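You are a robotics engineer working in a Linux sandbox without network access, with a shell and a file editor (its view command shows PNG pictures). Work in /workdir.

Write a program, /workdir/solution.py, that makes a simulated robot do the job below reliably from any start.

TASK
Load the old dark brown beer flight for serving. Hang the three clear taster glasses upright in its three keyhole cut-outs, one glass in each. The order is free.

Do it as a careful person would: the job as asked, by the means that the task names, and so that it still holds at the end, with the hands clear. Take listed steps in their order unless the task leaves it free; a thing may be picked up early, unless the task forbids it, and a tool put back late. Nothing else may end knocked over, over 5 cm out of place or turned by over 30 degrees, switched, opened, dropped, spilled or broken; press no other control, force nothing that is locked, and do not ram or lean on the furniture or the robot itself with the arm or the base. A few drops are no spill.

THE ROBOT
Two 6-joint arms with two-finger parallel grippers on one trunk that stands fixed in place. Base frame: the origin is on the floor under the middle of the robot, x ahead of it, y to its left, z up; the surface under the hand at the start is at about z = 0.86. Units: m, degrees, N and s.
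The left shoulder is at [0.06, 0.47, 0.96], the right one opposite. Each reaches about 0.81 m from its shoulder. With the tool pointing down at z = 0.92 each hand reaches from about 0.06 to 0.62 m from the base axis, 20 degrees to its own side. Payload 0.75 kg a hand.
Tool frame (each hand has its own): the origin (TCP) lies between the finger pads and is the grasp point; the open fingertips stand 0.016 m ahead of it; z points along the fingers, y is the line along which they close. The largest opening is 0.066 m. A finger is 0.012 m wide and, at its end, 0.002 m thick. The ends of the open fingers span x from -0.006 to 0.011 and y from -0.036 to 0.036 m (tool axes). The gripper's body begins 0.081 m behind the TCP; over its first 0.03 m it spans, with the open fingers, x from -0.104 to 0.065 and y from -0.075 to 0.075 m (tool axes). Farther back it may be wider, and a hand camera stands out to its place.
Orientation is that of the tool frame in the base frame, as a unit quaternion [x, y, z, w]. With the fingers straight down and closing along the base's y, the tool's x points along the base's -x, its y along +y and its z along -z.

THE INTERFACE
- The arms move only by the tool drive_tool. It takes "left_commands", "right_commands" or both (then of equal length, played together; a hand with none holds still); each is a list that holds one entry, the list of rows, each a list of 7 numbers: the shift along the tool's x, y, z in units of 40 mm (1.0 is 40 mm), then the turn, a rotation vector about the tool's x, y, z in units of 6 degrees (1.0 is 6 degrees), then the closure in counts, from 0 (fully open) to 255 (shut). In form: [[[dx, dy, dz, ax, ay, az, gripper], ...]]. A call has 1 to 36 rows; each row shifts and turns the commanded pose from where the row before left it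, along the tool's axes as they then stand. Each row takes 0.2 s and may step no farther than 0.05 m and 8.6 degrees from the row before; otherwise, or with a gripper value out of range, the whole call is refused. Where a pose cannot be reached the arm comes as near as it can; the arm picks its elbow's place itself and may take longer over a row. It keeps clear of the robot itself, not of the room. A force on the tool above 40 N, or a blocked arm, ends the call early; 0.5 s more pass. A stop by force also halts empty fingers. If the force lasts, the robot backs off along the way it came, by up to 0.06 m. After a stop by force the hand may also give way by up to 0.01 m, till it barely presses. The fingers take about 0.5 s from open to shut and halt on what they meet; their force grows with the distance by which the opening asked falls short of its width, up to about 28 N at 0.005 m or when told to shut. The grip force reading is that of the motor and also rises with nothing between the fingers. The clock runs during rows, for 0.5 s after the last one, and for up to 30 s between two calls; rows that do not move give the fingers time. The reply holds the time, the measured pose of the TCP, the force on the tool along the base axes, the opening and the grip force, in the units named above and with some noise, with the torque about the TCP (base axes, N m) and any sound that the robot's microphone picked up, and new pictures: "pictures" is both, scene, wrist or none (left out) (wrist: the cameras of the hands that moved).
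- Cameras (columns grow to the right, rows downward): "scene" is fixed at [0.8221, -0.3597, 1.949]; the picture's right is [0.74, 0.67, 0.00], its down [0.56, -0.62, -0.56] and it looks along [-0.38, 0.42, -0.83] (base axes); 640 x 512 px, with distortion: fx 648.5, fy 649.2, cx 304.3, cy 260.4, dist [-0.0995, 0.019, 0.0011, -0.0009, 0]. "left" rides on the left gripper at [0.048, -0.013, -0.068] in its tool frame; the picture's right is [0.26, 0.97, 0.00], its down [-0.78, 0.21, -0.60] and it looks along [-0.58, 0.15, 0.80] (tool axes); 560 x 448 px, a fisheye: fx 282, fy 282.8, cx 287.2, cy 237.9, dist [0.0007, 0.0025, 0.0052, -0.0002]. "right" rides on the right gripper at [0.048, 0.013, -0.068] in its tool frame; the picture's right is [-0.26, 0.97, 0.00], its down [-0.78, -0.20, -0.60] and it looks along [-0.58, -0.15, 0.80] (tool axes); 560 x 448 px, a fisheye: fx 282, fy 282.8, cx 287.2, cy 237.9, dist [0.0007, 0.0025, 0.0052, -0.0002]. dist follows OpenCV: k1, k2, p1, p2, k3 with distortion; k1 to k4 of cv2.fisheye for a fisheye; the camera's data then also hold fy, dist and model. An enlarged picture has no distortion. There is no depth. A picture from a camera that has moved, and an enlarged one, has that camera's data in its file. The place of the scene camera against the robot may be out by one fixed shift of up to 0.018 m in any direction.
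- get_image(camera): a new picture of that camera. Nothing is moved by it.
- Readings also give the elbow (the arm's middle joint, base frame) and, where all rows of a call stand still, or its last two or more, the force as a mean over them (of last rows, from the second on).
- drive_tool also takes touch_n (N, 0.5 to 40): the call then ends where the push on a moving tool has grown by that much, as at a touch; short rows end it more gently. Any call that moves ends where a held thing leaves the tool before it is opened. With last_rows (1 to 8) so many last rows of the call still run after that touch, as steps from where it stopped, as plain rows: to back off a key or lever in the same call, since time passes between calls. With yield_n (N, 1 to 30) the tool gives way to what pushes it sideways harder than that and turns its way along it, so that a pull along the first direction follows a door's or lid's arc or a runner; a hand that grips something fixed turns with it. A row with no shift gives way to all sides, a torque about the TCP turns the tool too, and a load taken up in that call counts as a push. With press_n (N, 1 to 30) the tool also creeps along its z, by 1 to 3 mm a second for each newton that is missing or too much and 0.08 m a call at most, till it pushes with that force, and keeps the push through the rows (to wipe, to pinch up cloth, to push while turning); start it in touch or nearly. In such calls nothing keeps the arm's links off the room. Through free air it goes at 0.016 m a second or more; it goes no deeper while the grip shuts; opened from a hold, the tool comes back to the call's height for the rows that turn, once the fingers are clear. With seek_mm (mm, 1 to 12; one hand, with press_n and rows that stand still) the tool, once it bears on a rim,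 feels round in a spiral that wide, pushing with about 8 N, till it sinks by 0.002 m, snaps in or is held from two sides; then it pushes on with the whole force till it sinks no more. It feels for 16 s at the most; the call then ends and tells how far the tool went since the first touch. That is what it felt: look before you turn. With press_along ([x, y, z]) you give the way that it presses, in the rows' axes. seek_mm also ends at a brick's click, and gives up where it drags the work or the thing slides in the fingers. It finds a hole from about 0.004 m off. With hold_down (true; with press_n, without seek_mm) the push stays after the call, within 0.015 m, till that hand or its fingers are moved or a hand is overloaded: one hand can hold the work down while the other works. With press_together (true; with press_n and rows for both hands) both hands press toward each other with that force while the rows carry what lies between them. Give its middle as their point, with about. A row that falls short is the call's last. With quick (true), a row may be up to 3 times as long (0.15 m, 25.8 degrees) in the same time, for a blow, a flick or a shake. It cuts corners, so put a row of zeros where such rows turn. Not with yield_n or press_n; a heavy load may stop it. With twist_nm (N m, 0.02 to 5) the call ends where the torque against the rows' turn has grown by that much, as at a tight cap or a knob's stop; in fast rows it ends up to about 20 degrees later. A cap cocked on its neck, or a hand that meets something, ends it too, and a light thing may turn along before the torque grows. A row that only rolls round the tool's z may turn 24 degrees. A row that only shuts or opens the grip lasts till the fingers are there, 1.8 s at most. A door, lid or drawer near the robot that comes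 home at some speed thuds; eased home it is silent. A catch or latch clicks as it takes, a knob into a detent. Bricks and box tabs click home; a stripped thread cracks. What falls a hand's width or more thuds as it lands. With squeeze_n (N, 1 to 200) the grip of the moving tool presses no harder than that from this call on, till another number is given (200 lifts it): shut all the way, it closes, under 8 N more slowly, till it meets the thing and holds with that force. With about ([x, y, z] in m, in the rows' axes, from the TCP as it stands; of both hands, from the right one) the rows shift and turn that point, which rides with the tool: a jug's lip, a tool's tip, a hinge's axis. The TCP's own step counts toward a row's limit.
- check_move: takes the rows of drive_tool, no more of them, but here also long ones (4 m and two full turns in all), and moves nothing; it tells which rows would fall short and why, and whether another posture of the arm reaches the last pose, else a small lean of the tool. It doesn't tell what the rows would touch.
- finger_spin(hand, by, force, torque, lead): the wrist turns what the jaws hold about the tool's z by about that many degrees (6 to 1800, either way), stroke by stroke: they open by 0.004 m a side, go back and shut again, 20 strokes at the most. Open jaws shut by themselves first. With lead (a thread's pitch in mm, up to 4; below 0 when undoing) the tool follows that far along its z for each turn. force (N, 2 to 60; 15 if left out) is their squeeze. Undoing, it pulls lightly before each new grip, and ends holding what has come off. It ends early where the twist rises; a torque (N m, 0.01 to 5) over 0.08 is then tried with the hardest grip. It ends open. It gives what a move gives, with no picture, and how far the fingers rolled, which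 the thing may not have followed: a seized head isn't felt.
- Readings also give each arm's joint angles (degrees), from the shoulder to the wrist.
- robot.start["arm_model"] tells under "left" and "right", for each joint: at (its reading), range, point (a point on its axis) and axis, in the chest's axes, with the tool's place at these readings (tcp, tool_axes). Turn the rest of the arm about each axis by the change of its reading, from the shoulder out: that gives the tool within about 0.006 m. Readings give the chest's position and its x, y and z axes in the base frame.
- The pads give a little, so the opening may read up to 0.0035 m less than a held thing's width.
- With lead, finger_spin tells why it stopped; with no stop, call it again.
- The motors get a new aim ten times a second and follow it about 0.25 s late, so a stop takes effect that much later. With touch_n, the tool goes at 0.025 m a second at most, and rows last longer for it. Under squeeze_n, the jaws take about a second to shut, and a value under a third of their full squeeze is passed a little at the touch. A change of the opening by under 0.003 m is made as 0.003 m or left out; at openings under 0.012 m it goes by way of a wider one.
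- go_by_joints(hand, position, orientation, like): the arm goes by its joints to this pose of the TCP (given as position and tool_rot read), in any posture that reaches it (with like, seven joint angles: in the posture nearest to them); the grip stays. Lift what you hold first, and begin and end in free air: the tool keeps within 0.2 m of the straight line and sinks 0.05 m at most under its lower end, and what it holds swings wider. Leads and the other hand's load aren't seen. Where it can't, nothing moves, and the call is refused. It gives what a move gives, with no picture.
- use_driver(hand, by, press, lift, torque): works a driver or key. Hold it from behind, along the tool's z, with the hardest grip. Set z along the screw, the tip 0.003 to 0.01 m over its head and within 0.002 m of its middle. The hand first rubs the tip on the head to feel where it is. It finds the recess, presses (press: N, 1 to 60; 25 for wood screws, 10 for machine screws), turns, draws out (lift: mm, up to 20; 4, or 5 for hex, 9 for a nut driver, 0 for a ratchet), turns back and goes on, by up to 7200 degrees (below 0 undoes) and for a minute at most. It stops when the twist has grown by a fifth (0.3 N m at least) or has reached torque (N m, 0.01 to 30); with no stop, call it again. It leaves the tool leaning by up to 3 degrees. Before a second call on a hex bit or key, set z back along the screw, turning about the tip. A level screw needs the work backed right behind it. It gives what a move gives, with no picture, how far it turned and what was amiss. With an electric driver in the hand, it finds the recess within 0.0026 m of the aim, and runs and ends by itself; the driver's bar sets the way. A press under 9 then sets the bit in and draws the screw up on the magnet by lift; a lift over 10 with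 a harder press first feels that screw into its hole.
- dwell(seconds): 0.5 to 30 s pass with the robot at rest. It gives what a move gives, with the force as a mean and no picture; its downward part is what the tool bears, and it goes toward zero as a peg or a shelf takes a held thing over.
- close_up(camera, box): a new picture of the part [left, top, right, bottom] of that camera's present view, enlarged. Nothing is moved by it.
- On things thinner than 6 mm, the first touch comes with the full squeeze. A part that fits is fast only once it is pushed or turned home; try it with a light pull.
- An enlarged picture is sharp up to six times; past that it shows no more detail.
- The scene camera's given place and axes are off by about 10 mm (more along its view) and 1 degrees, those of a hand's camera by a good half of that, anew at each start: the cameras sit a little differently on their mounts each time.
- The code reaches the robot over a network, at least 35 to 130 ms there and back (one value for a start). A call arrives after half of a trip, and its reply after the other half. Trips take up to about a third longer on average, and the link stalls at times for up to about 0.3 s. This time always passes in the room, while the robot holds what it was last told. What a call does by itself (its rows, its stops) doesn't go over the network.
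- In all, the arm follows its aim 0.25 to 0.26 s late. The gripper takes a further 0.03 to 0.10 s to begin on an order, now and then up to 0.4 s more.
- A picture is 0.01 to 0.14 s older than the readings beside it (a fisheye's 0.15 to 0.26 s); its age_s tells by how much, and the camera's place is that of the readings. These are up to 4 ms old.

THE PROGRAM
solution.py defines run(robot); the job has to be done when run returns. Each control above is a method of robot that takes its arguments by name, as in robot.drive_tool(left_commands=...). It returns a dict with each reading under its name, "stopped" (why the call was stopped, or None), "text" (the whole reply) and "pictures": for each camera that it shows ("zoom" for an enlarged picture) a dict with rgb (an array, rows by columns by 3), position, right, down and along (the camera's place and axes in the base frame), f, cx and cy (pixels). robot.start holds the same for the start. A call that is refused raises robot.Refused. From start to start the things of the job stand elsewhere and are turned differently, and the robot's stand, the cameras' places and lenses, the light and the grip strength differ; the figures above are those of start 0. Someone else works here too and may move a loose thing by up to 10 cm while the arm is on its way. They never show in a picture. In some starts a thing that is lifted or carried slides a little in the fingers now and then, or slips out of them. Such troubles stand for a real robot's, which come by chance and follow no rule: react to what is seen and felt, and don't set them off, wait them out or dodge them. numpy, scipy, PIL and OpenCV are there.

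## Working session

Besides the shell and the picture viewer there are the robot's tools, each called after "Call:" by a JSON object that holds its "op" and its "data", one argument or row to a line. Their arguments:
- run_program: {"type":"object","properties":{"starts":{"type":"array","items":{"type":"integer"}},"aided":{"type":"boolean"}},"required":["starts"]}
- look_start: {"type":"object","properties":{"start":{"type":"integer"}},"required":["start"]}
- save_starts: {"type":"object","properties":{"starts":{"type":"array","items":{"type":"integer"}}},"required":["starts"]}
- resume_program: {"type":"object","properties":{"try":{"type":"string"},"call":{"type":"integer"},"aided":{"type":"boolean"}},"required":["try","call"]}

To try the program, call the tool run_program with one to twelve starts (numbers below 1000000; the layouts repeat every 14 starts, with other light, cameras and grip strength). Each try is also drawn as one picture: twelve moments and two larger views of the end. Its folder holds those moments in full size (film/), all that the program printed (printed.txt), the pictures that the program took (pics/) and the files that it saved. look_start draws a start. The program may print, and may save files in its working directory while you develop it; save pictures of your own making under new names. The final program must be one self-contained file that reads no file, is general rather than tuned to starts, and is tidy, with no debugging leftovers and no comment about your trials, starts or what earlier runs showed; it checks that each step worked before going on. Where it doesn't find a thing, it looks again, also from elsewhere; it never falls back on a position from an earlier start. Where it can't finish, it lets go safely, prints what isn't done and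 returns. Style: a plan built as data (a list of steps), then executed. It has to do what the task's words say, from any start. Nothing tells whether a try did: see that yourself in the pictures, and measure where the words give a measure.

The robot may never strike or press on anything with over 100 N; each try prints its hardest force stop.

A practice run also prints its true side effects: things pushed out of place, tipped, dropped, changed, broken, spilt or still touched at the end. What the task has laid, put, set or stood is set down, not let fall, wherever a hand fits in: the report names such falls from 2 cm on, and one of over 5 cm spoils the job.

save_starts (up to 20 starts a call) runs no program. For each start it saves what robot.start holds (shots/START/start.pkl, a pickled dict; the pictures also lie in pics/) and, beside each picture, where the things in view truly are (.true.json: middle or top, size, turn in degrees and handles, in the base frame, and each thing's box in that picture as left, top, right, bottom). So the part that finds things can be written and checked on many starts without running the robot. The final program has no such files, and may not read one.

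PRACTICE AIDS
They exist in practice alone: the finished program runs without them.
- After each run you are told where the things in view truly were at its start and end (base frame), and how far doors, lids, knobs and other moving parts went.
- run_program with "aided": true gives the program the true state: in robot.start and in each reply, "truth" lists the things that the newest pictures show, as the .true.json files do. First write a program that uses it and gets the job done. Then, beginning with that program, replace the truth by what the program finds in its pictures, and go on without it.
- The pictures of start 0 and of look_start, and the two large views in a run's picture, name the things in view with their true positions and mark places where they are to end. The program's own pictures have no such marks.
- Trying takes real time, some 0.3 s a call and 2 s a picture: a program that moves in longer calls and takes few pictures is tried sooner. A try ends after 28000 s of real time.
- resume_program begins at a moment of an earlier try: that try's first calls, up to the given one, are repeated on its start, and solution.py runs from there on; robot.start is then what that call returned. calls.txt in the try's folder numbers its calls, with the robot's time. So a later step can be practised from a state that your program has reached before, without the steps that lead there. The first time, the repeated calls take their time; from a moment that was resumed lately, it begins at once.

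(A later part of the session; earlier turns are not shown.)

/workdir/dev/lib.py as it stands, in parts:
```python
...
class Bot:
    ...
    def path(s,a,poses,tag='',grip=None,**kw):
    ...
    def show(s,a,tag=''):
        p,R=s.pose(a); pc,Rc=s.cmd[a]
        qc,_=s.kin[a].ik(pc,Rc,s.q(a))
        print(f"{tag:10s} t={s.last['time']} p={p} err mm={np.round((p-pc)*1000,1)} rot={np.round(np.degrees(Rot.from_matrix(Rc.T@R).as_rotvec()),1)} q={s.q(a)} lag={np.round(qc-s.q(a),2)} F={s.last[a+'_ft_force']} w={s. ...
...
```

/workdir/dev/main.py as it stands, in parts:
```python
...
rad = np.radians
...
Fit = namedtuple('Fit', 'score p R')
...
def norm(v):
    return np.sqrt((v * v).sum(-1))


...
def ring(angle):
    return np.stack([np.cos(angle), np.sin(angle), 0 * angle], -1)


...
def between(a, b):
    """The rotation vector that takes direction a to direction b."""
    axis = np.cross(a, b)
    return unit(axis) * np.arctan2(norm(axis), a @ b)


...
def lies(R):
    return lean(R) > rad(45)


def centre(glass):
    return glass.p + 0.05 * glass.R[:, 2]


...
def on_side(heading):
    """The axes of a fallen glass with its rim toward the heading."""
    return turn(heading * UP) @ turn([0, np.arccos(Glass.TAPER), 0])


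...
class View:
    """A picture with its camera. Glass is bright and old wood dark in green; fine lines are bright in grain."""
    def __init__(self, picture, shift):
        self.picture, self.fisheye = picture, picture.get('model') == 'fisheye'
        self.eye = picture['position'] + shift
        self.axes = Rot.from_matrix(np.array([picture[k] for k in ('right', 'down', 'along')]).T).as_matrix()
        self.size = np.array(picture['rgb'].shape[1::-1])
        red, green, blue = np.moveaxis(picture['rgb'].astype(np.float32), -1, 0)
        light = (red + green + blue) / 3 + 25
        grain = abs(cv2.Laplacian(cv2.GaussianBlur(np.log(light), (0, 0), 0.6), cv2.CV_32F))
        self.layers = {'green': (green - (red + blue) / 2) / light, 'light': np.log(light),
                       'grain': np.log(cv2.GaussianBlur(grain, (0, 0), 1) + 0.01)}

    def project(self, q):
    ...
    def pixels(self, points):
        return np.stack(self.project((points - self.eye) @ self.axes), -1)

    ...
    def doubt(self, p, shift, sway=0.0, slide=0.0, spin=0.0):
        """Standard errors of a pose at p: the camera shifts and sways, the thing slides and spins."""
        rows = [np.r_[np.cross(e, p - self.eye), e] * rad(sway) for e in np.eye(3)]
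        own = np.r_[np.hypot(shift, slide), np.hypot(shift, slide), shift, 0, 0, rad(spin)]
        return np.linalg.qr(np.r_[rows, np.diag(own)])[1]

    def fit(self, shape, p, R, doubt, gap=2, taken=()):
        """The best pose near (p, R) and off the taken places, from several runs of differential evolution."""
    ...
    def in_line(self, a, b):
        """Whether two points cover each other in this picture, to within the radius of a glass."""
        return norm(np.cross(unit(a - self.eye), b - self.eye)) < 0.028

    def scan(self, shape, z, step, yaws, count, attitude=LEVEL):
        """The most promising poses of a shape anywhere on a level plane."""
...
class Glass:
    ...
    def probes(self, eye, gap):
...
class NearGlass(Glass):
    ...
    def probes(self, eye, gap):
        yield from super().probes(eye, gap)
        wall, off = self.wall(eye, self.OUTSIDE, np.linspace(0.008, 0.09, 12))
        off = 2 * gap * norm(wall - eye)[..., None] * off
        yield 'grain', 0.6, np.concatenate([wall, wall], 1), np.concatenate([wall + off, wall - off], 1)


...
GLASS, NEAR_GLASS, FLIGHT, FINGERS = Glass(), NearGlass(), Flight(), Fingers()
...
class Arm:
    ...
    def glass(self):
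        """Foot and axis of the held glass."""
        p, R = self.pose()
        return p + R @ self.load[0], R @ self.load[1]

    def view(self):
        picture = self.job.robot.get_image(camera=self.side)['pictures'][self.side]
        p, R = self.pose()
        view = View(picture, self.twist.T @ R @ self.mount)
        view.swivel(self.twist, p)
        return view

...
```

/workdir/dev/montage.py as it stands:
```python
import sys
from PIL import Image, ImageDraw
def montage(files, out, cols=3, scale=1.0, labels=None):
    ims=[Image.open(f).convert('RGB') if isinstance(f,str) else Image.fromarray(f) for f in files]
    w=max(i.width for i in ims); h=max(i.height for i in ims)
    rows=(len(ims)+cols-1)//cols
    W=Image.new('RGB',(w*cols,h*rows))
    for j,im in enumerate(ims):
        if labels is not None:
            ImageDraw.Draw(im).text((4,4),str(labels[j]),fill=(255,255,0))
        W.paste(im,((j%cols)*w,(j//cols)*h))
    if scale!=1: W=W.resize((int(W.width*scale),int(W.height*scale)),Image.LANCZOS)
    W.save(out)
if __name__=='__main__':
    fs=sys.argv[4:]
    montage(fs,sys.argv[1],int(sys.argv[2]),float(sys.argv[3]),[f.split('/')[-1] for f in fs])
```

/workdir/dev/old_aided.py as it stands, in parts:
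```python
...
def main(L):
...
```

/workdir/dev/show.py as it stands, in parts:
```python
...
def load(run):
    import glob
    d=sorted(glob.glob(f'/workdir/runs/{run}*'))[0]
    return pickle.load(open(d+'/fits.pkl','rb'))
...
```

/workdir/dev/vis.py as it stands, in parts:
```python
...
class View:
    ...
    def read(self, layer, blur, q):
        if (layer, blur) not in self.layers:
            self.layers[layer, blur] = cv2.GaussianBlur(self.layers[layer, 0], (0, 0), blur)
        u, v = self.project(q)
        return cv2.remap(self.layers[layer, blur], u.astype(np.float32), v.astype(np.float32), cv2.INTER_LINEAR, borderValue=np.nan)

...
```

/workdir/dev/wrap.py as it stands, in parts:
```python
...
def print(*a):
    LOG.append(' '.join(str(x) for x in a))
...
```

View /tmp/m.png

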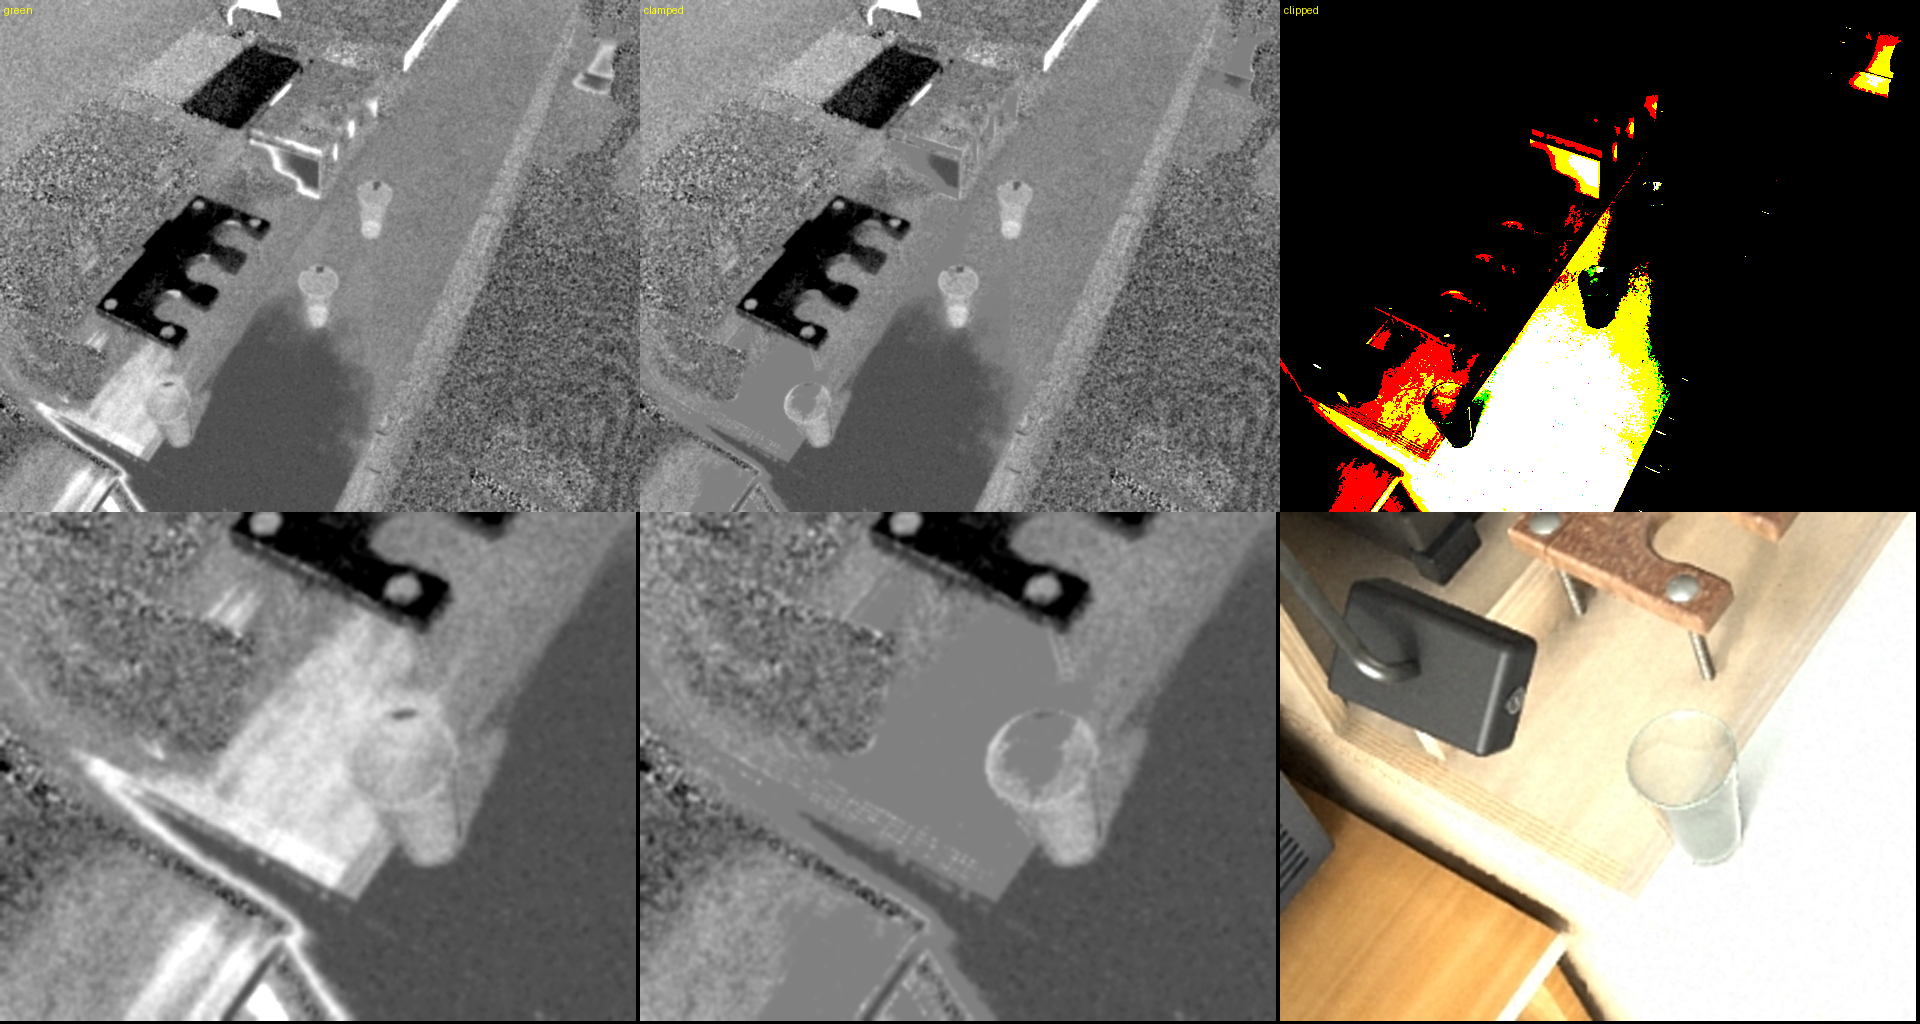

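Call:
{"op": "save_starts", "data": {
  "starts": [120,121,122,123,124,125,126,127,128,129,130,131,132,133,134,135,136,137,138,139]
}}

```text
shots/120: start.pkl, pics/000_scene.true.json, pics/000_right.true.json, pics/000_left.true.json
shots/121: start.pkl, pics/000_scene.true.json, pics/000_right.true.json, pics/000_left.true.json
shots/122: start.pkl, pics/000_scene.true.json, pics/000_right.true.json, pics/000_left.true.json
shots/123: start.pkl, pics/000_scene.true.json, pics/000_right.true.json, pics/000_left.true.json
shots/124: start.pkl, pics/000_scene.true.json, pics/000_right.true.json, pics/000_left.true.json
shots/125: start.pkl, pics/000_scene.true.json, pics/000_right.true.json, pics/000_left.true.json
shots/126: start.pkl, pics/000_scene.true.json, pics/000_right.true.json, pics/000_left.true.json
shots/127: start.pkl, pics/000_scene.true.json, pics/000_right.true.json, pics/000_left.true.json
shots/128: start.pkl, pics/000_scene.true.json, pics/000_right.true.json, pics/000_left.true.json
shots/129: start.pkl, pics/000_scene.true.json, pics/000_right.true.json, pics/000_left.true.json
shots/130: start.pkl, pics/000_scene.true.json, pics/000_right.true.json, pics/000_left.true.json
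shots/131: start.pkl, pics/000_scene.true.json, pics/000_right.true.json, pics/000_left.true.json
shots/132: start.pkl, pics/000_scene.true.json, pics/000_right.true.json, pics/000_left.true.json
shots/133: start.pkl, pics/000_scene.true.json, pics/000_right.true.json, pics/000_left.true.json
shots/134: start.pkl, pics/000_scene.true.json, pics/000_right.true.json, pics/000_left.true.json
shots/135: start.pkl, pics/000_scene.true.json, pics/000_right.true.json, pics/000_left.true.json
shots/136: start.pkl, pics/000_scene.true.json, pics/000_right.true.json, pics/000_left.true.json
shots/137: start.pkl, pics/000_scene.true.json, pics/000_right.true.json, pics/000_left.true.json
shots/138: start.pkl, pics/000_scene.true.json, pics/000_right.true.json, pics/000_left.true.json
shots/139: start.pkl, pics/000_scene.true.json, pics/000_right.true.json, pics/000_left.true.json
```

Call:
{"op": "save_starts", "data": {
  "starts": [140,141,142,143,144,145,146,147,148,149,150,151,152,153,154,155,156,157,158,159]
}}

```text
shots/140: start.pkl, pics/000_scene.true.json, pics/000_right.true.json, pics/000_left.true.json
shots/141: start.pkl, pics/000_scene.true.json, pics/000_right.true.json, pics/000_left.true.json
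shots/142: start.pkl, pics/000_scene.true.json, pics/000_right.true.json, pics/000_left.true.json
shots/143: start.pkl, pics/000_scene.true.json, pics/000_right.true.json, pics/000_left.true.json
shots/144: start.pkl, pics/000_scene.true.json, pics/000_right.true.json, pics/000_left.true.json
shots/145: start.pkl, pics/000_scene.true.json, pics/000_right.true.json, pics/000_left.true.json
shots/146: start.pkl, pics/000_scene.true.json, pics/000_right.true.json, pics/000_left.true.json
shots/147: start.pkl, pics/000_scene.true.json, pics/000_right.true.json, pics/000_left.true.json
shots/148: start.pkl, pics/000_scene.true.json, pics/000_right.true.json, pics/000_left.true.json
shots/149: start.pkl, pics/000_scene.true.json, pics/000_right.true.json, pics/000_left.true.json
shots/150: start.pkl, pics/000_scene.true.json, pics/000_right.true.json, pics/000_left.true.json
shots/151: start.pkl, pics/000_scene.true.json, pics/000_right.true.json, pics/000_left.true.json
shots/152: start.pkl, pics/000_scene.true.json, pics/000_right.true.json, pics/000_left.true.json
shots/153: start.pkl, pics/000_scene.true.json, pics/000_right.true.json, pics/000_left.true.json
shots/154: start.pkl, pics/000_scene.true.json, pics/000_right.true.json, pics/000_left.true.json
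shots/155: start.pkl, pics/000_scene.true.json, pics/000_right.true.json, pics/000_left.true.json
shots/156: start.pkl, pics/000_scene.true.json, pics/000_right.true.json, pics/000_left.true.json
shots/157: start.pkl, pics/000_scene.true.json, pics/000_right.true.json, pics/000_left.true.json
shots/158: start.pkl, pics/000_scene.true.json, pics/000_right.true.json, pics/000_left.true.json
shots/159: start.pkl, pics/000_scene.true.json, pics/000_right.true.json, pics/000_left.true.json
```

Call:
{"op": "save_starts", "data": {
  "starts": [160,161,162,163,164,165,166,167,168,169,170,171,172,173,174,175,176,177,178,179]
}}

```text
shots/160: start.pkl, pics/000_scene.true.json, pics/000_right.true.json, pics/000_left.true.json
shots/161: start.pkl, pics/000_scene.true.json, pics/000_right.true.json, pics/000_left.true.json
shots/162: start.pkl, pics/000_scene.true.json, pics/000_right.true.json, pics/000_left.true.json
shots/163: start.pkl, pics/000_scene.true.json, pics/000_right.true.json, pics/000_left.true.json
shots/164: start.pkl, pics/000_scene.true.json, pics/000_right.true.json, pics/000_left.true.json
shots/165: start.pkl, pics/000_scene.true.json, pics/000_right.true.json, pics/000_left.true.json
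shots/166: start.pkl, pics/000_scene.true.json, pics/000_right.true.json, pics/000_left.true.json
shots/167: start.pkl, pics/000_scene.true.json, pics/000_right.true.json, pics/000_left.true.json
shots/168: start.pkl, pics/000_scene.true.json, pics/000_right.true.json, pics/000_left.true.json
shots/169: start.pkl, pics/000_scene.true.json, pics/000_right.true.json, pics/000_left.true.json
shots/170: start.pkl, pics/000_scene.true.json, pics/000_right.true.json, pics/000_left.true.json
shots/171: start.pkl, pics/000_scene.true.json, pics/000_right.true.json, pics/000_left.true.json
shots/172: start.pkl, pics/000_scene.true.json, pics/000_right.true.json, pics/000_left.true.json
shots/173: start.pkl, pics/000_scene.true.json, pics/000_right.true.json, pics/000_left.true.json
shots/174: start.pkl, pics/000_scene.true.json, pics/000_right.true.json, pics/000_left.true.json
shots/175: start.pkl, pics/000_scene.true.json, pics/000_right.true.json, pics/000_left.true.json
shots/176: start.pkl, pics/000_scene.true.json, pics/000_right.true.json, pics/000_left.true.json
shots/177: start.pkl, pics/000_scene.true.json, pics/000_right.true.json, pics/000_left.true.json
shots/178: start.pkl, pics/000_scene.true.json, pics/000_right.true.json, pics/000_left.true.json
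shots/179: start.pkl, pics/000_scene.true.json, pics/000_right.true.json, pics/000_left.true.json
```

Call:
{"op": "save_starts", "data": {
  "starts": [180,181,182,183,184,185,186,187,188,189,190,191,192,193,194,195,196,197,198,199]
}}

```text
shots/180: start.pkl, pics/000_scene.true.json, pics/000_right.true.json, pics/000_left.true.json
shots/181: start.pkl, pics/000_scene.true.json, pics/000_right.true.json, pics/000_left.true.json
shots/182: start.pkl, pics/000_scene.true.json, pics/000_right.true.json, pics/000_left.true.json
shots/183: start.pkl, pics/000_scene.true.json, pics/000_right.true.json, pics/000_left.true.json
shots/184: start.pkl, pics/000_scene.true.json, pics/000_right.true.json, pics/000_left.true.json
shots/185: start.pkl, pics/000_scene.true.json, pics/000_right.true.json, pics/000_left.true.json
shots/186: start.pkl, pics/000_scene.true.json, pics/000_right.true.json, pics/000_left.true.json
shots/187: start.pkl, pics/000_scene.true.json, pics/000_right.true.json, pics/000_left.true.json
shots/188: start.pkl, pics/000_scene.true.json, pics/000_right.true.json, pics/000_left.true.json
shots/189: start.pkl, pics/000_scene.true.json, pics/000_right.true.json, pics/000_left.true.json
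shots/190: start.pkl, pics/000_scene.true.json, pics/000_right.true.json, pics/000_left.true.json
shots/191: start.pkl, pics/000_scene.true.json, pics/000_right.true.json, pics/000_left.true.json
shots/192: start.pkl, pics/000_scene.true.json, pics/000_right.true.json, pics/000_left.true.json
shots/193: start.pkl, pics/000_scene.true.json, pics/000_right.true.json, pics/000_left.true.json
shots/194: start.pkl, pics/000_scene.true.json, pics/000_right.true.json, pics/000_left.true.json
shots/195: start.pkl, pics/000_scene.true.json, pics/000_right.true.json, pics/000_left.true.json
shots/196: start.pkl, pics/000_scene.true.json, pics/000_right.true.json, pics/000_left.true.json
shots/197: start.pkl, pics/000_scene.true.json, pics/000_right.true.json, pics/000_left.true.json
shots/198: start.pkl, pics/000_scene.true.json, pics/000_right.true.json, pics/000_left.true.json
shots/199: start.pkl, pics/000_scene.true.json, pics/000_right.true.json, pics/000_left.true.json
```

```bash
cd /workdir && df -h . | tail -1 && ls runs/*/fits.pkl | wc -l && du -sh runs && python - <<'E'
import json,glob,numpy as np
from PIL import Image
rows=[]
for d in glob.glob('shots/*'):
    a=np.array(Image.open(d+'/pics/000_scene.png').convert('RGB')); n=int(d[6:])
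    rows.append((round(float((a[...,0]>248).mean()),3),n,n%14))
rows.sort(reverse=True); print(rows[:40]); print(np.percentile([r[0] for r in rows],[10,50,75,90]))
a=np.array(Image.open('runs/029_start2021/pics/000_scene.png').convert('RGB')); print((a[...,0]>248).mean())
for k in range(14):
    T=json.load(open(f'shots/{k}/pics/000_scene.true.json'))['things']; print(k,[t['centre'][:2] for t in T if t['name']=='taster glass'],[t['centre'][:2] for t in T if 'light' in t['name']])
E
```

```text
/dev/vda        252G   13G   69G  16% /
71
11G	runs
[(0.274, 196, 0), (0.197, 153, 13), (0.185, 117, 5), (0.18, 156, 2), (0.18, 126, 0), (0.151, 40, 12), (0.15, 46, 4), (0.147, 162, 8), (0.14, 116, 4), (0.14, 5, 5), (0.139, 37, 9), (0.126, 129, 3), (0.125, 188, 6), (0.121, 150, 10), (0.119, 47, 5), (0.103, 101, 3), (0.102, 24, 10), (0.1, 168, 0), (0.094, 32, 4), (0.09, 160, 6), (0.086, 50, 8), (0.085, 22, 8), (0.084, 45, 3), (0.082, 38, 10), (0.081, 194, 12), (0.08, 137, 11), (0.08, 104, 6), (0.077, 187, 5), (0.076, 195, 13), (0.076, 128, 2), (0.075, 7, 7), (0.071, 125, 13), (0.071, 52, 10), (0.069, 197, 1), (0.069, 189, 7), (0.068, 181, 13), (0.068, 176, 8), (0.068, 20, 6), (0.067, 110, 12), (0.067, 21, 7)]
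[0.     0.0165 0.067  0.1027]
0.1722625732421875Traceback (most recent call last):
  File "<stdin>", line 10, in <module>
KeyError: 'centre'
```

```bash
cd /workdir && python - <<'E'
import json
for k in range(14):
    T=json.load(open(f'shots/{k}/pics/000_scene.true.json'))['things']; print(k,[t['centre'][:2] for t in T if t['name']=='taster glass'])
E
python dev/montage.py /tmp/m.png 3 1.0 shots/{196,153,117,156,126,162}/pics/000_scene.png; cat dev/near.py
```

```text
0 [[0.443, 0.336], [0.394, 0.067], [0.457, -0.13]]
1 [[0.35, 0.194], [0.414, -0.008], [0.406, -0.144]]
2 [[0.418, 0.3], [0.284, 0.005], [0.403, -0.218]]
3 [[0.447, 0.275], [0.346, -0.038], [0.424, -0.195]]
4 [[0.482, 0.034], [0.424, -0.151], [0.673, -0.205]]
5 [[0.508, 0.336], [0.415, 0.034], [0.416, -0.205]]
6 [[0.353, 0.251], [0.405, -0.016], [0.425, -0.202]]
7 [[0.44, 0.32], [0.405, -0.122], [0.526, -0.172]]
8 [[0.364, 0.184], [0.338, 0.076], [0.382, -0.083]]
9 [[0.421, 0.355], [0.393, 0.137], [0.484, -0.03]]
10 [[0.353, 0.19], [0.42, -0.011], [0.491, -0.174]]
11 [[0.536, 0.385], [0.354, 0.069], [0.588, -0.054]]
12 [[0.441, 0.289], [0.305, 0.064], [0.344, -0.17]]
13 [[0.325, 0.212], [0.333, -0.087], [0.505, -0.168]]
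"""collect the near-glass looks; list jumps of the error between successive looks"""
import sys,glob,pickle; sys.path.insert(0,'/workdir/dev')
import numpy as np
np.set_printoptions(precision=1,suppress=True,linewidth=200)
S=[]
for d in sorted(sum((glob.glob(f'runs/{p}*/fits.pkl') for p in sys.argv[1:]),[])):
    F=pickle.load(open(d,'rb')); seq=[]
    for f in F:
        if f['who']=='see_glass' and f['up'] in('fetch','take','approach','grip'):
            if f['up']=='fetch': seq=[]; S.append(seq)
            c=f['fit'][1]+0.0525*f['fit'][2][:,2]; T=[t for t in f['truth'] if t['name']=='taster glass']
            if not T or f['p'][2]>0.89: continue
            t=min(T,key=lambda t:np.linalg.norm(t['centre']-(f['p']+[0,0,0.05])))
            f['true']=np.array(t['centre']); f['E']=c-t['centre']; f['run']=d.split('/')[1]; del f['truth']
            seq.append(f)
pickle.dump(S,open('/tmp/near.pkl','wb'))
n=0
for seq in S:
    for a,b in zip(seq,seq[1:]):
        n+=1; j=np.linalg.norm(b['E']-a['E'])
        if j>0.011 or b['fit'][0]<0.36: print(b['run'],b['n'],'%.2f %.2f'%(a['fit'][0],b['fit'][0]),a['E']*1000,b['E']*1000,'moved %.0f'%(np.linalg.norm(a['true']-b['true'])*1000),a['up'])
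print(n)
```

View /tmp/m.png

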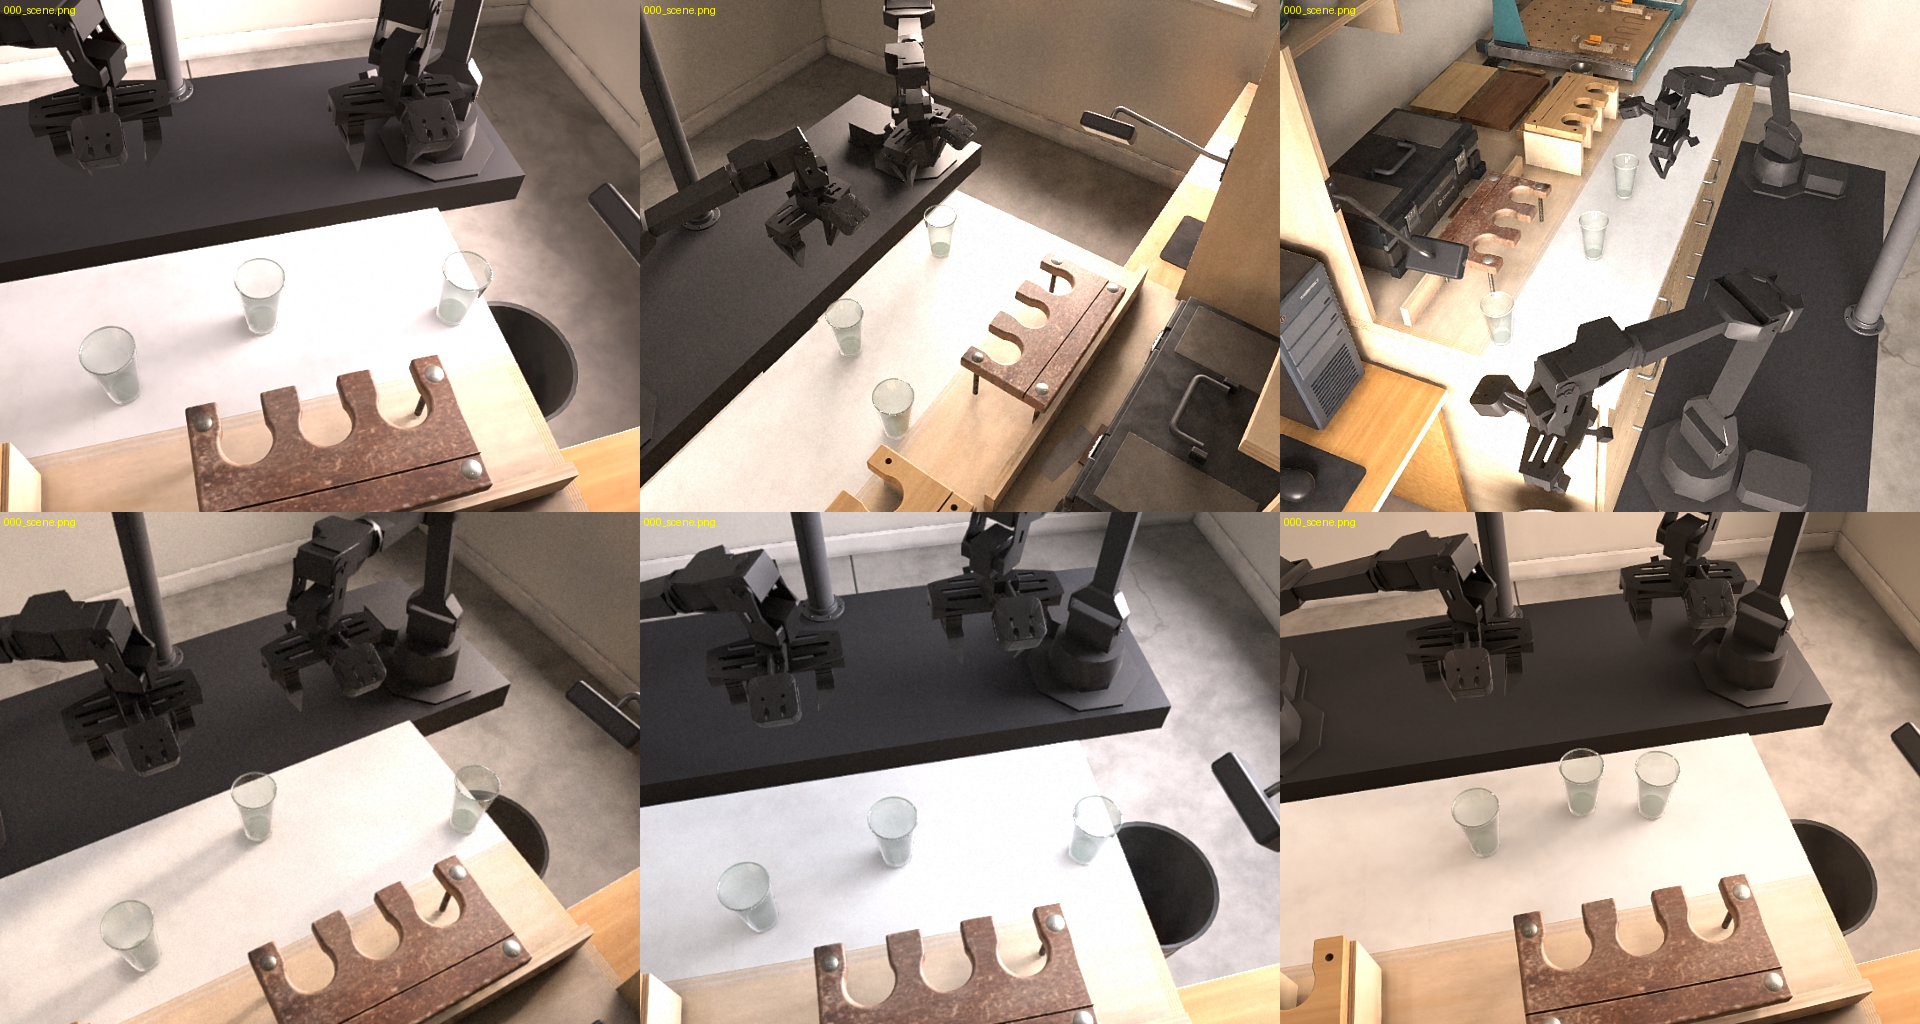

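```bash
cd /workdir && python - <<'E'
import re
s=open('dev/sdata.py').read()
s=s.replace("""fl=[t for t in json.load(open(f'/workdir/shots/{n%14}/pics/000_scene.true.json'))['things'] if t['name']=='old beer flight'][0]""","""fl=[t for k in range(n%14,54,14) for x in glob.glob(f'/workdir/shots/{k}/pics/*.true.json') for t in json.load(open(x))['things'] if t['name']=='old beer flight'][0]""")
open('dev/sdata.py','w').write(s)
E
time python dev/sdata.py; time python dev/tlayer.py
```

```text
178 [(122, 0.42)] [  0   0   0 178]
['old', 'min', 'set', 'min-.01', 'set-.01', 'min,b', 'min-.01,b'] 81
[[0.29 0.44 0.43 0.42 0.42 0.44 0.44]
 [0.37 0.47 0.47 0.47 0.47 0.48 0.48]
 [0.47 0.49 0.49 0.5  0.5  0.5  0.51]
 [0.52 0.54 0.54 0.55 0.55 0.55 0.56]
 [0.58 0.6  0.6  0.61 0.61 0.6  0.61]]
5 [0.51 0.34] [0.3  0.57 0.57 0.65 0.65 0.59 0.68]
50 [0.36 0.18] [0.37 0.68 0.68 0.76 0.76 0.73 0.81]
117 [0.51 0.34] [0.24 0.47 0.47 0.57 0.57 0.53 0.62]
125 [ 0.51 -0.17] [0.45 0.4  0.4  0.37 0.37 0.42 0.4 ]
126 [0.44 0.34] [0.34 0.6  0.6  0.68 0.68 0.64 0.72]
129 [ 0.35 -0.04] [0.25 0.24 0.24 0.24 0.24 0.25 0.25]
133 [0.44 0.32] [0.2  0.17 0.17 0.2  0.18 0.21 0.2 ]
137 [0.54 0.39] [0.23 0.21 0.21 0.22 0.22 0.22 0.24]
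150 [0.35 0.19] [0.41 0.54 0.53 0.59 0.59 0.55 0.6 ]
153 [ 0.51 -0.17] [0.31 0.61 0.61 0.65 0.65 0.63 0.68]
162 [0.36 0.18] [0.37 0.69 0.69 0.74 0.74 0.69 0.74]
185 [0.45 0.28] [0.31 0.37 0.37 0.4  0.4  0.37 0.4 ]
196 [0.44 0.34] [0.36 0.68 0.68 0.74 0.74 0.71 0.77]
196 [0.39 0.07] [0.23 0.7  0.7  0.78 0.78 0.74 0.81]
2011 [0.42 0.35] [0.34 0.56 0.56 0.69 0.69 0.61 0.73]
2021 [0.51 0.34] [0.29 0.47 0.44 0.54 0.53 0.48 0.54]
real	1m14.365s
user	2m17.263s
sys	0m5.447s

real	5m12.258s
user	9m20.959s
sys	0m7.389s
```

```bash
cd /workdir && python dev/montage.py /tmp/m.png 3 1.0 shots/{125,129,133,137,185,122}/pics/000_scene.png
```

```text
(no output)
```

View /tmp/m.png

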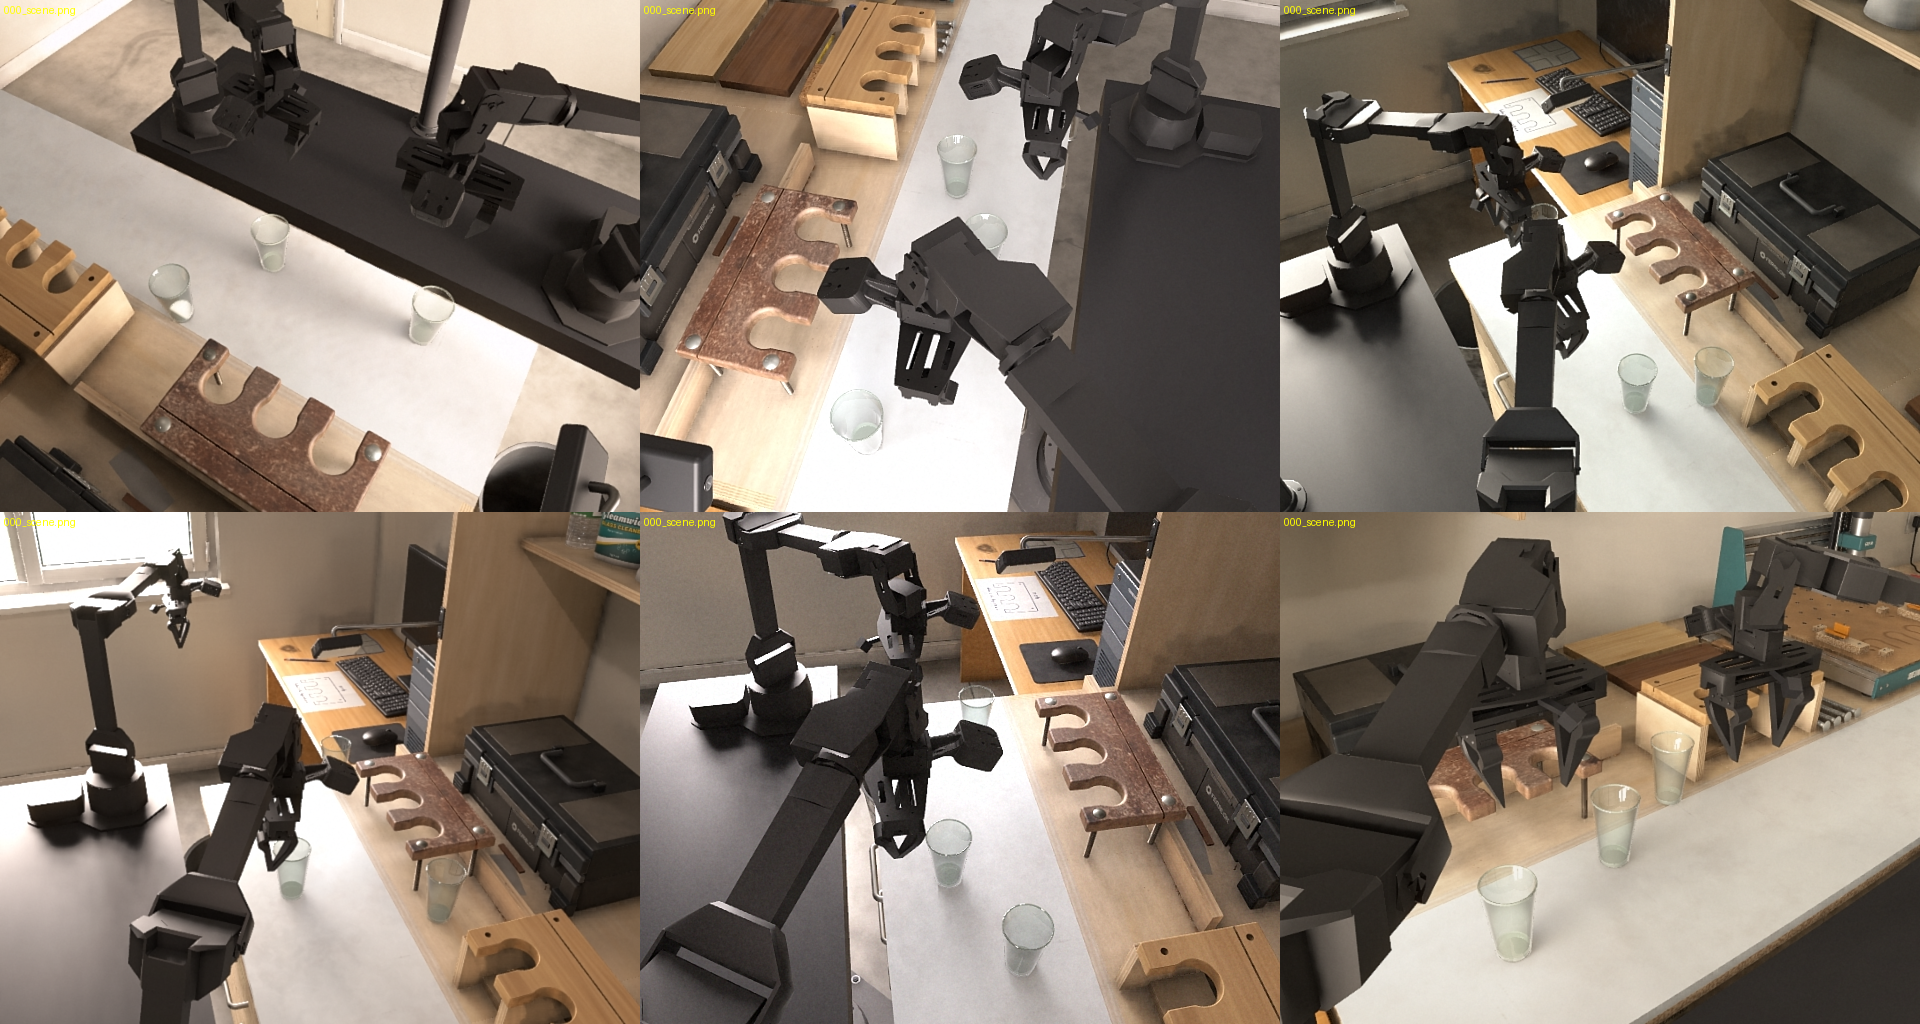

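```bash
cd /workdir && python - <<'E'
s=open('dev/main.py').read()
old="""        self.layers = {'green': (green - (red + blue) / 2) / light, 'light': np.log(light),
                       'grain': np.log(cv2.GaussianBlur(grain, (0, 0), 1) + 0.01)}
"""
new="""        tint = (green - (red + blue) / 2) / light
        # An overexposed pixel has a false tint, and is not seen through glass.
        glare = np.clip((cv2.GaussianBlur(np.maximum(red, blue), (0, 0), 0.8) - 244) / 6, 0, 1)
        sound = glare <= np.percentile(glare, 5)
        neutral = np.median(tint[sound & (light >= np.median(light[sound]))])
        self.layers = {'green': tint - glare * np.maximum(tint - neutral + 0.01, 0), 'light': np.log(light),
                       'grain': np.log(cv2.GaussianBlur(grain, (0, 0), 1) + 0.01)}
"""
assert old in s; open('dev/main.py','w').write(s.replace(old,new))
E
cat > dev/tcand.py <<'E'
import sys; sys.path.insert(0,'/workdir/dev')
from sdata import *
import main as M
def votes(v,shape,p,R,gap):
    eye=((v.eye-p)@R)[None,None].astype(np.float32); out=[]
    for layer,c,b,d in shape.probes(eye,gap/v.picture['f']):
        L=cv2.GaussianBlur(v.layers[layer],(0,0),0.6*gap)
        ub,ud=(v.pixels(x[0]@R.T+p).astype(np.float32) for x in (b,d))
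        out.append(np.nan_to_num(np.tanh((cv2.remap(L,ub[None,:,0],ub[None,:,1],cv2.INTER_LINEAR,borderValue=np.nan)-cv2.remap(L,ud[None,:,0],ud[None,:,1],cv2.INTER_LINEAR,borderValue=np.nan))/c))[0])
    return np.concatenate(out)
def one(d):
    v=M.View(pic(d['f']),d['shift']); assert v.layers['green'].dtype==np.float32
    places=[*v.scan(M.GLASS, M.BENCH, 0.005, [0.0], 8),*v.scan(M.GLASS, M.BENCH + M.GLASS.OUTSIDE, 0.008, M.rad(np.arange(0, 360, 10)), 8, M.on_side(0.0))]
    out=[]
    for k,(p,R) in enumerate(places):
        f=v.fit(M.GLASS,p,R,v.doubt(p,0.006,0.35,0.002,4))
        hit=[i for i,g in enumerate(d['G']) if v.in_line(M.centre(f),g+[0,0,0.05])]
        out.append(dict(rank=k%8,lies=M.lies(f.R),score=float(f.score),p=f.p,R=f.R,hit=hit[0] if hit else None,votes=votes(v,M.GLASS,f.p,f.R,2),uv=v.pixels(M.centre(f))))
    return out
if __name__=='__main__':
    from multiprocessing import Pool
    D=pickle.load(open('/tmp/sdata.pkl','rb')); R=Pool(2).map(one,D,1); pickle.dump(R,open(sys.argv[1],'wb'))
E
time python dev/tcand.py /tmp/cand1.pkl
```

```text
Still running in the background as job /tmp/bash_jobs.1000/a51ca5ec5962 (pid 4820).
```

```bash
cd /workdir && cat > dev/tnear3.py <<'E'
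"""hand pictures: logged fits again with the present code, and fits where no glass is"""
import sys; sys.path.insert(0,'/workdir/dev')
from sdata import *
import main as M, show
from tcand import votes
def one(d):
    F=pickle.load(open(d,'rb')); rng=np.random.default_rng(1); out=[]
    for f in F:
        if f['picture'].get('model')!='fisheye' or f['shape'] not in('NearGlass','Flight'): continue
        glare=float((f['picture']['rgb'][...,[0,2]].max(-1)>248).mean())
        if rng.random()>(0.5 if glare>0.05 else 0.12) and not (f['fit'][0]<0.42 and f['shape']=='NearGlass'): continue
        v=show.view(f); shape=getattr(M,f['shape'])(); a,k=f['args']; g=v.fit(shape,f['p'],f['R'],f['doubt'],*a,**k)
        T=[np.array(t['centre']) for t in f['truth'] if t['name']=='taster glass']
        old=M.Fit(*f['fit']); base=dict(run=d.split('/')[1],n=f['n'],who=f['who'],up=f['up'],shape=f['shape'],glare=glare)
        out.append(dict(base,kind='logged',old=float(old.score),score=float(g.score),moved=M.norm(M.centre(g)-M.centre(old)),lies=M.lies(g.R),
                        err=min([M.norm(M.centre(g)-t) for t in T] or [9]),votes=votes(v,shape,g.p,g.R,2)))
        if f['who']=='see_glass' and f['up'] in('fetch','take','pick_up') and f['p'][2]<0.9:
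            for lying in (0,1):
                for _ in range(20):
                    p=np.r_[(f['p']+rng.uniform(0.06,0.13)*M.ring(rng.uniform(0,6.28)))[:2],M.BENCH+0.021*lying]; R=M.on_side(rng.uniform(0,6.28)) if lying else M.LEVEL
                    c=p+0.05*R[:,2]; uv=v.pixels(c)
                    if all(M.norm((c-t)[:2])>0.06 for t in T) and (uv>40).all() and (uv<v.size-40).all(): break
                else: continue
                slide=0.012 if f['up']=='fetch' else 0.003
                g=v.fit(shape,p,R,v.doubt(p,0.004,2.5,slide,400*slide))
                out.append(dict(base,kind='empty',score=float(g.score),lies=lying,off=M.norm((g.p-p)[:2]),tilt=np.degrees(M.norm(M.between(g.R[:,2],R[:,2]))),
                                inline=any(v.in_line(M.centre(g),t) for t in T),p=g.p,R=g.R,votes=votes(v,shape,g.p,g.R,2)))
    return out
if __name__=='__main__':
    from multiprocessing import Pool
    R=Pool(2).map(one,sorted(glob.glob('runs/02[3-7]*/fits.pkl')),1); pickle.dump(sum(R,[]),open(sys.argv[1],'wb'))
E
ls runs/02[3-7]*/fits.pkl | wc -l
```

```text
19
```

```bash
cd /workdir && (python dev/tnear3.py /tmp/near3.pkl > /tmp/near3.log 2>&1 &) ; cat > dev/acand.py <<'E'
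import sys,pickle,numpy as np
np.set_printoptions(precision=2,suppress=True,linewidth=200)
D=pickle.load(open('/tmp/sdata.pkl','rb')); R=pickle.load(open(sys.argv[1],'rb'))
parts=lambda v:np.array([v[:40].mean(),v[40:56].mean(),v[56:].mean()])
T=[];PS=[];PL=[];RV=[]
for d,r in zip(D,R):
    for i,g in enumerate(d['G']):
        c=[x for x in r if x['hit']==i and not x['lies']]
        if not c: print('missed',d['n'],g[:2]); continue
        b=max(c,key=lambda x:x['score']); T.append(np.r_[d['n'],b['score'],parts(b['votes']),b['rank']])
        l=[x for x in r if x['hit']==i and x['lies']]
        if l: l=max(l,key=lambda x:x['score']); RV.append(np.r_[d['n'],b['score'],l['score'],parts(b['votes']),parts(l['votes'])])
    for x in r:
        if x['hit'] is None: (PL if x['lies'] else PS).append(np.r_[d['n'],x['score'],parts(x['votes']),x['p']])
T,PS,PL,RV=map(np.array,(T,PS,PL,RV))
print('true: score rim wall base rank'); print(np.percentile(T[:,1:],[1,2,5,50,99],axis=0)); print(T[np.argsort(T[:,1])[:12]])
print('phantom standing',len(PS)); print(PS[np.argsort(-PS[:,1])[:12]])
print('phantom lying',len(PL)); print(PL[np.argsort(-PL[:,1])[:16]])
print('rivals',len(RV)); print(RV[np.argsort(RV[:,1]-RV[:,2])[:8]])
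E
python dev/acand.py /tmp/cand1.pkl
```

```text
missed 129 [ 0.35 -0.04]
missed 130 [ 0.67 -0.2 ]
missed 133 [0.44 0.32]
missed 137 [0.54 0.39]
true: score rim wall base rank
[[0.4  0.17 0.28 0.24 0.  ]
 [0.43 0.23 0.3  0.37 0.  ]
 [0.48 0.31 0.36 0.47 0.  ]
 [0.61 0.53 0.65 0.82 1.  ]
 [0.82 0.8  0.95 0.97 4.71]]
[[ 186.      0.26   -0.04    0.62    0.57    5.  ]
 [ 161.      0.27    0.16    0.38    0.38    7.  ]
 [ 172.      0.3     0.13    0.61    0.38    2.  ]
 [2006.      0.33    0.12    0.73    0.44    3.  ]
 [ 103.      0.34    0.15    0.23    0.81    2.  ]
 [ 185.      0.4     0.49    0.63    0.05    2.  ]
 [ 125.      0.4     0.45    0.62    0.13    4.  ]
 [ 179.      0.41    0.19    0.52    0.76    2.  ]
 [ 123.      0.42    0.39    0.19    0.68    2.  ]
 [   6.      0.42    0.11    0.7     0.82    2.  ]
 [ 123.      0.43    0.43    0.3     0.54    1.  ]
 [ 159.      0.43    0.38    0.37    0.57    2.  ]]
phantom standing 857
[[ 139.      0.43    0.19    0.74    0.64    0.61    0.45    0.86]
 [ 139.      0.42    0.19    0.72    0.65    0.61    0.49    0.84]
 [ 139.      0.42    0.2     0.72    0.62    0.62    0.56    0.8 ]
 [ 139.      0.42    0.17    0.78    0.63    0.6     0.37    0.91]
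 [ 169.      0.41    0.27    0.7     0.47    0.69    0.09    0.87]
 [   4.      0.41    0.39    0.59    0.32    0.32    0.55    0.86]
 [  35.      0.41    0.23    0.75    0.49    0.57    0.2     0.87]
 [ 155.      0.4     0.26    0.68    0.44    0.61    0.02    0.84]
 [ 112.      0.39    0.21    0.71    0.5     0.57    0.2     0.87]
 [ 155.      0.39    0.19    0.92    0.37    0.55    0.06    0.87]
 [ 107.      0.39    0.18    0.87    0.44    0.59    0.05    0.87]
 [2004.      0.39    0.32    0.57    0.38    0.77   -0.08    0.85]]
phantom lying 1114
[[ 153.      0.59    0.95    0.2     0.16    0.81    0.52    0.86]
 [ 151.      0.56    0.92    0.16    0.18    0.81    0.58    0.87]
 [2004.      0.55    0.7     0.41    0.37    0.65    0.49    0.92]
 [ 169.      0.55    0.75    0.41    0.26    0.65   -0.48    0.83]
 [ 151.      0.54    0.82    0.27    0.2     0.77    0.51    0.88]
 [ 161.      0.53    0.82    0.24    0.18    0.71   -0.53    0.85]
 [ 117.      0.53    0.65    0.52    0.29    0.65   -0.37    0.89]
 [2004.      0.52    0.88    0.13    0.1     0.52    0.5     0.87]
 [ 164.      0.51    0.53    0.47    0.51    0.64   -0.49    0.89]
 [2004.      0.51    0.7     0.48    0.15    0.66    0.52    0.89]
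 [ 161.      0.5     0.8     0.22    0.13    0.71   -0.49    0.87]
 [2004.      0.5     0.89    0.12    0.      0.52    0.42    0.89]
 [ 117.      0.48    0.27    0.56    0.83    0.79   -0.52    0.88]
 [  18.      0.48    0.72    0.11    0.3     0.68   -0.21    0.89]
 [ 187.      0.48    0.32    0.64    0.67    0.79   -0.52    0.88]
 [ 169.      0.48    0.31    0.82    0.53    0.74   -0.54    0.87]]
rivals 273
[[ 186.      0.26    0.42   -0.04    0.62    0.57    0.17    0.61    0.78]
 [ 172.      0.3     0.43    0.13    0.61    0.38    0.29    0.71    0.48]
 [ 185.      0.4     0.51    0.49    0.63    0.05    0.57    0.67    0.28]
 [2006.      0.33    0.43    0.12    0.73    0.44    0.17    0.79    0.68]
 [ 103.      0.34    0.36    0.15    0.23    0.81    0.09    0.28    0.95]
 [ 179.      0.46    0.46    0.25    0.67    0.73    0.29    0.66    0.66]
 [2003.      0.81    0.81    0.68    0.98    0.94    0.74    0.93    0.85]
 [2003.      0.81    0.81    0.67    0.98    0.94    0.73    0.94    0.85]]
```

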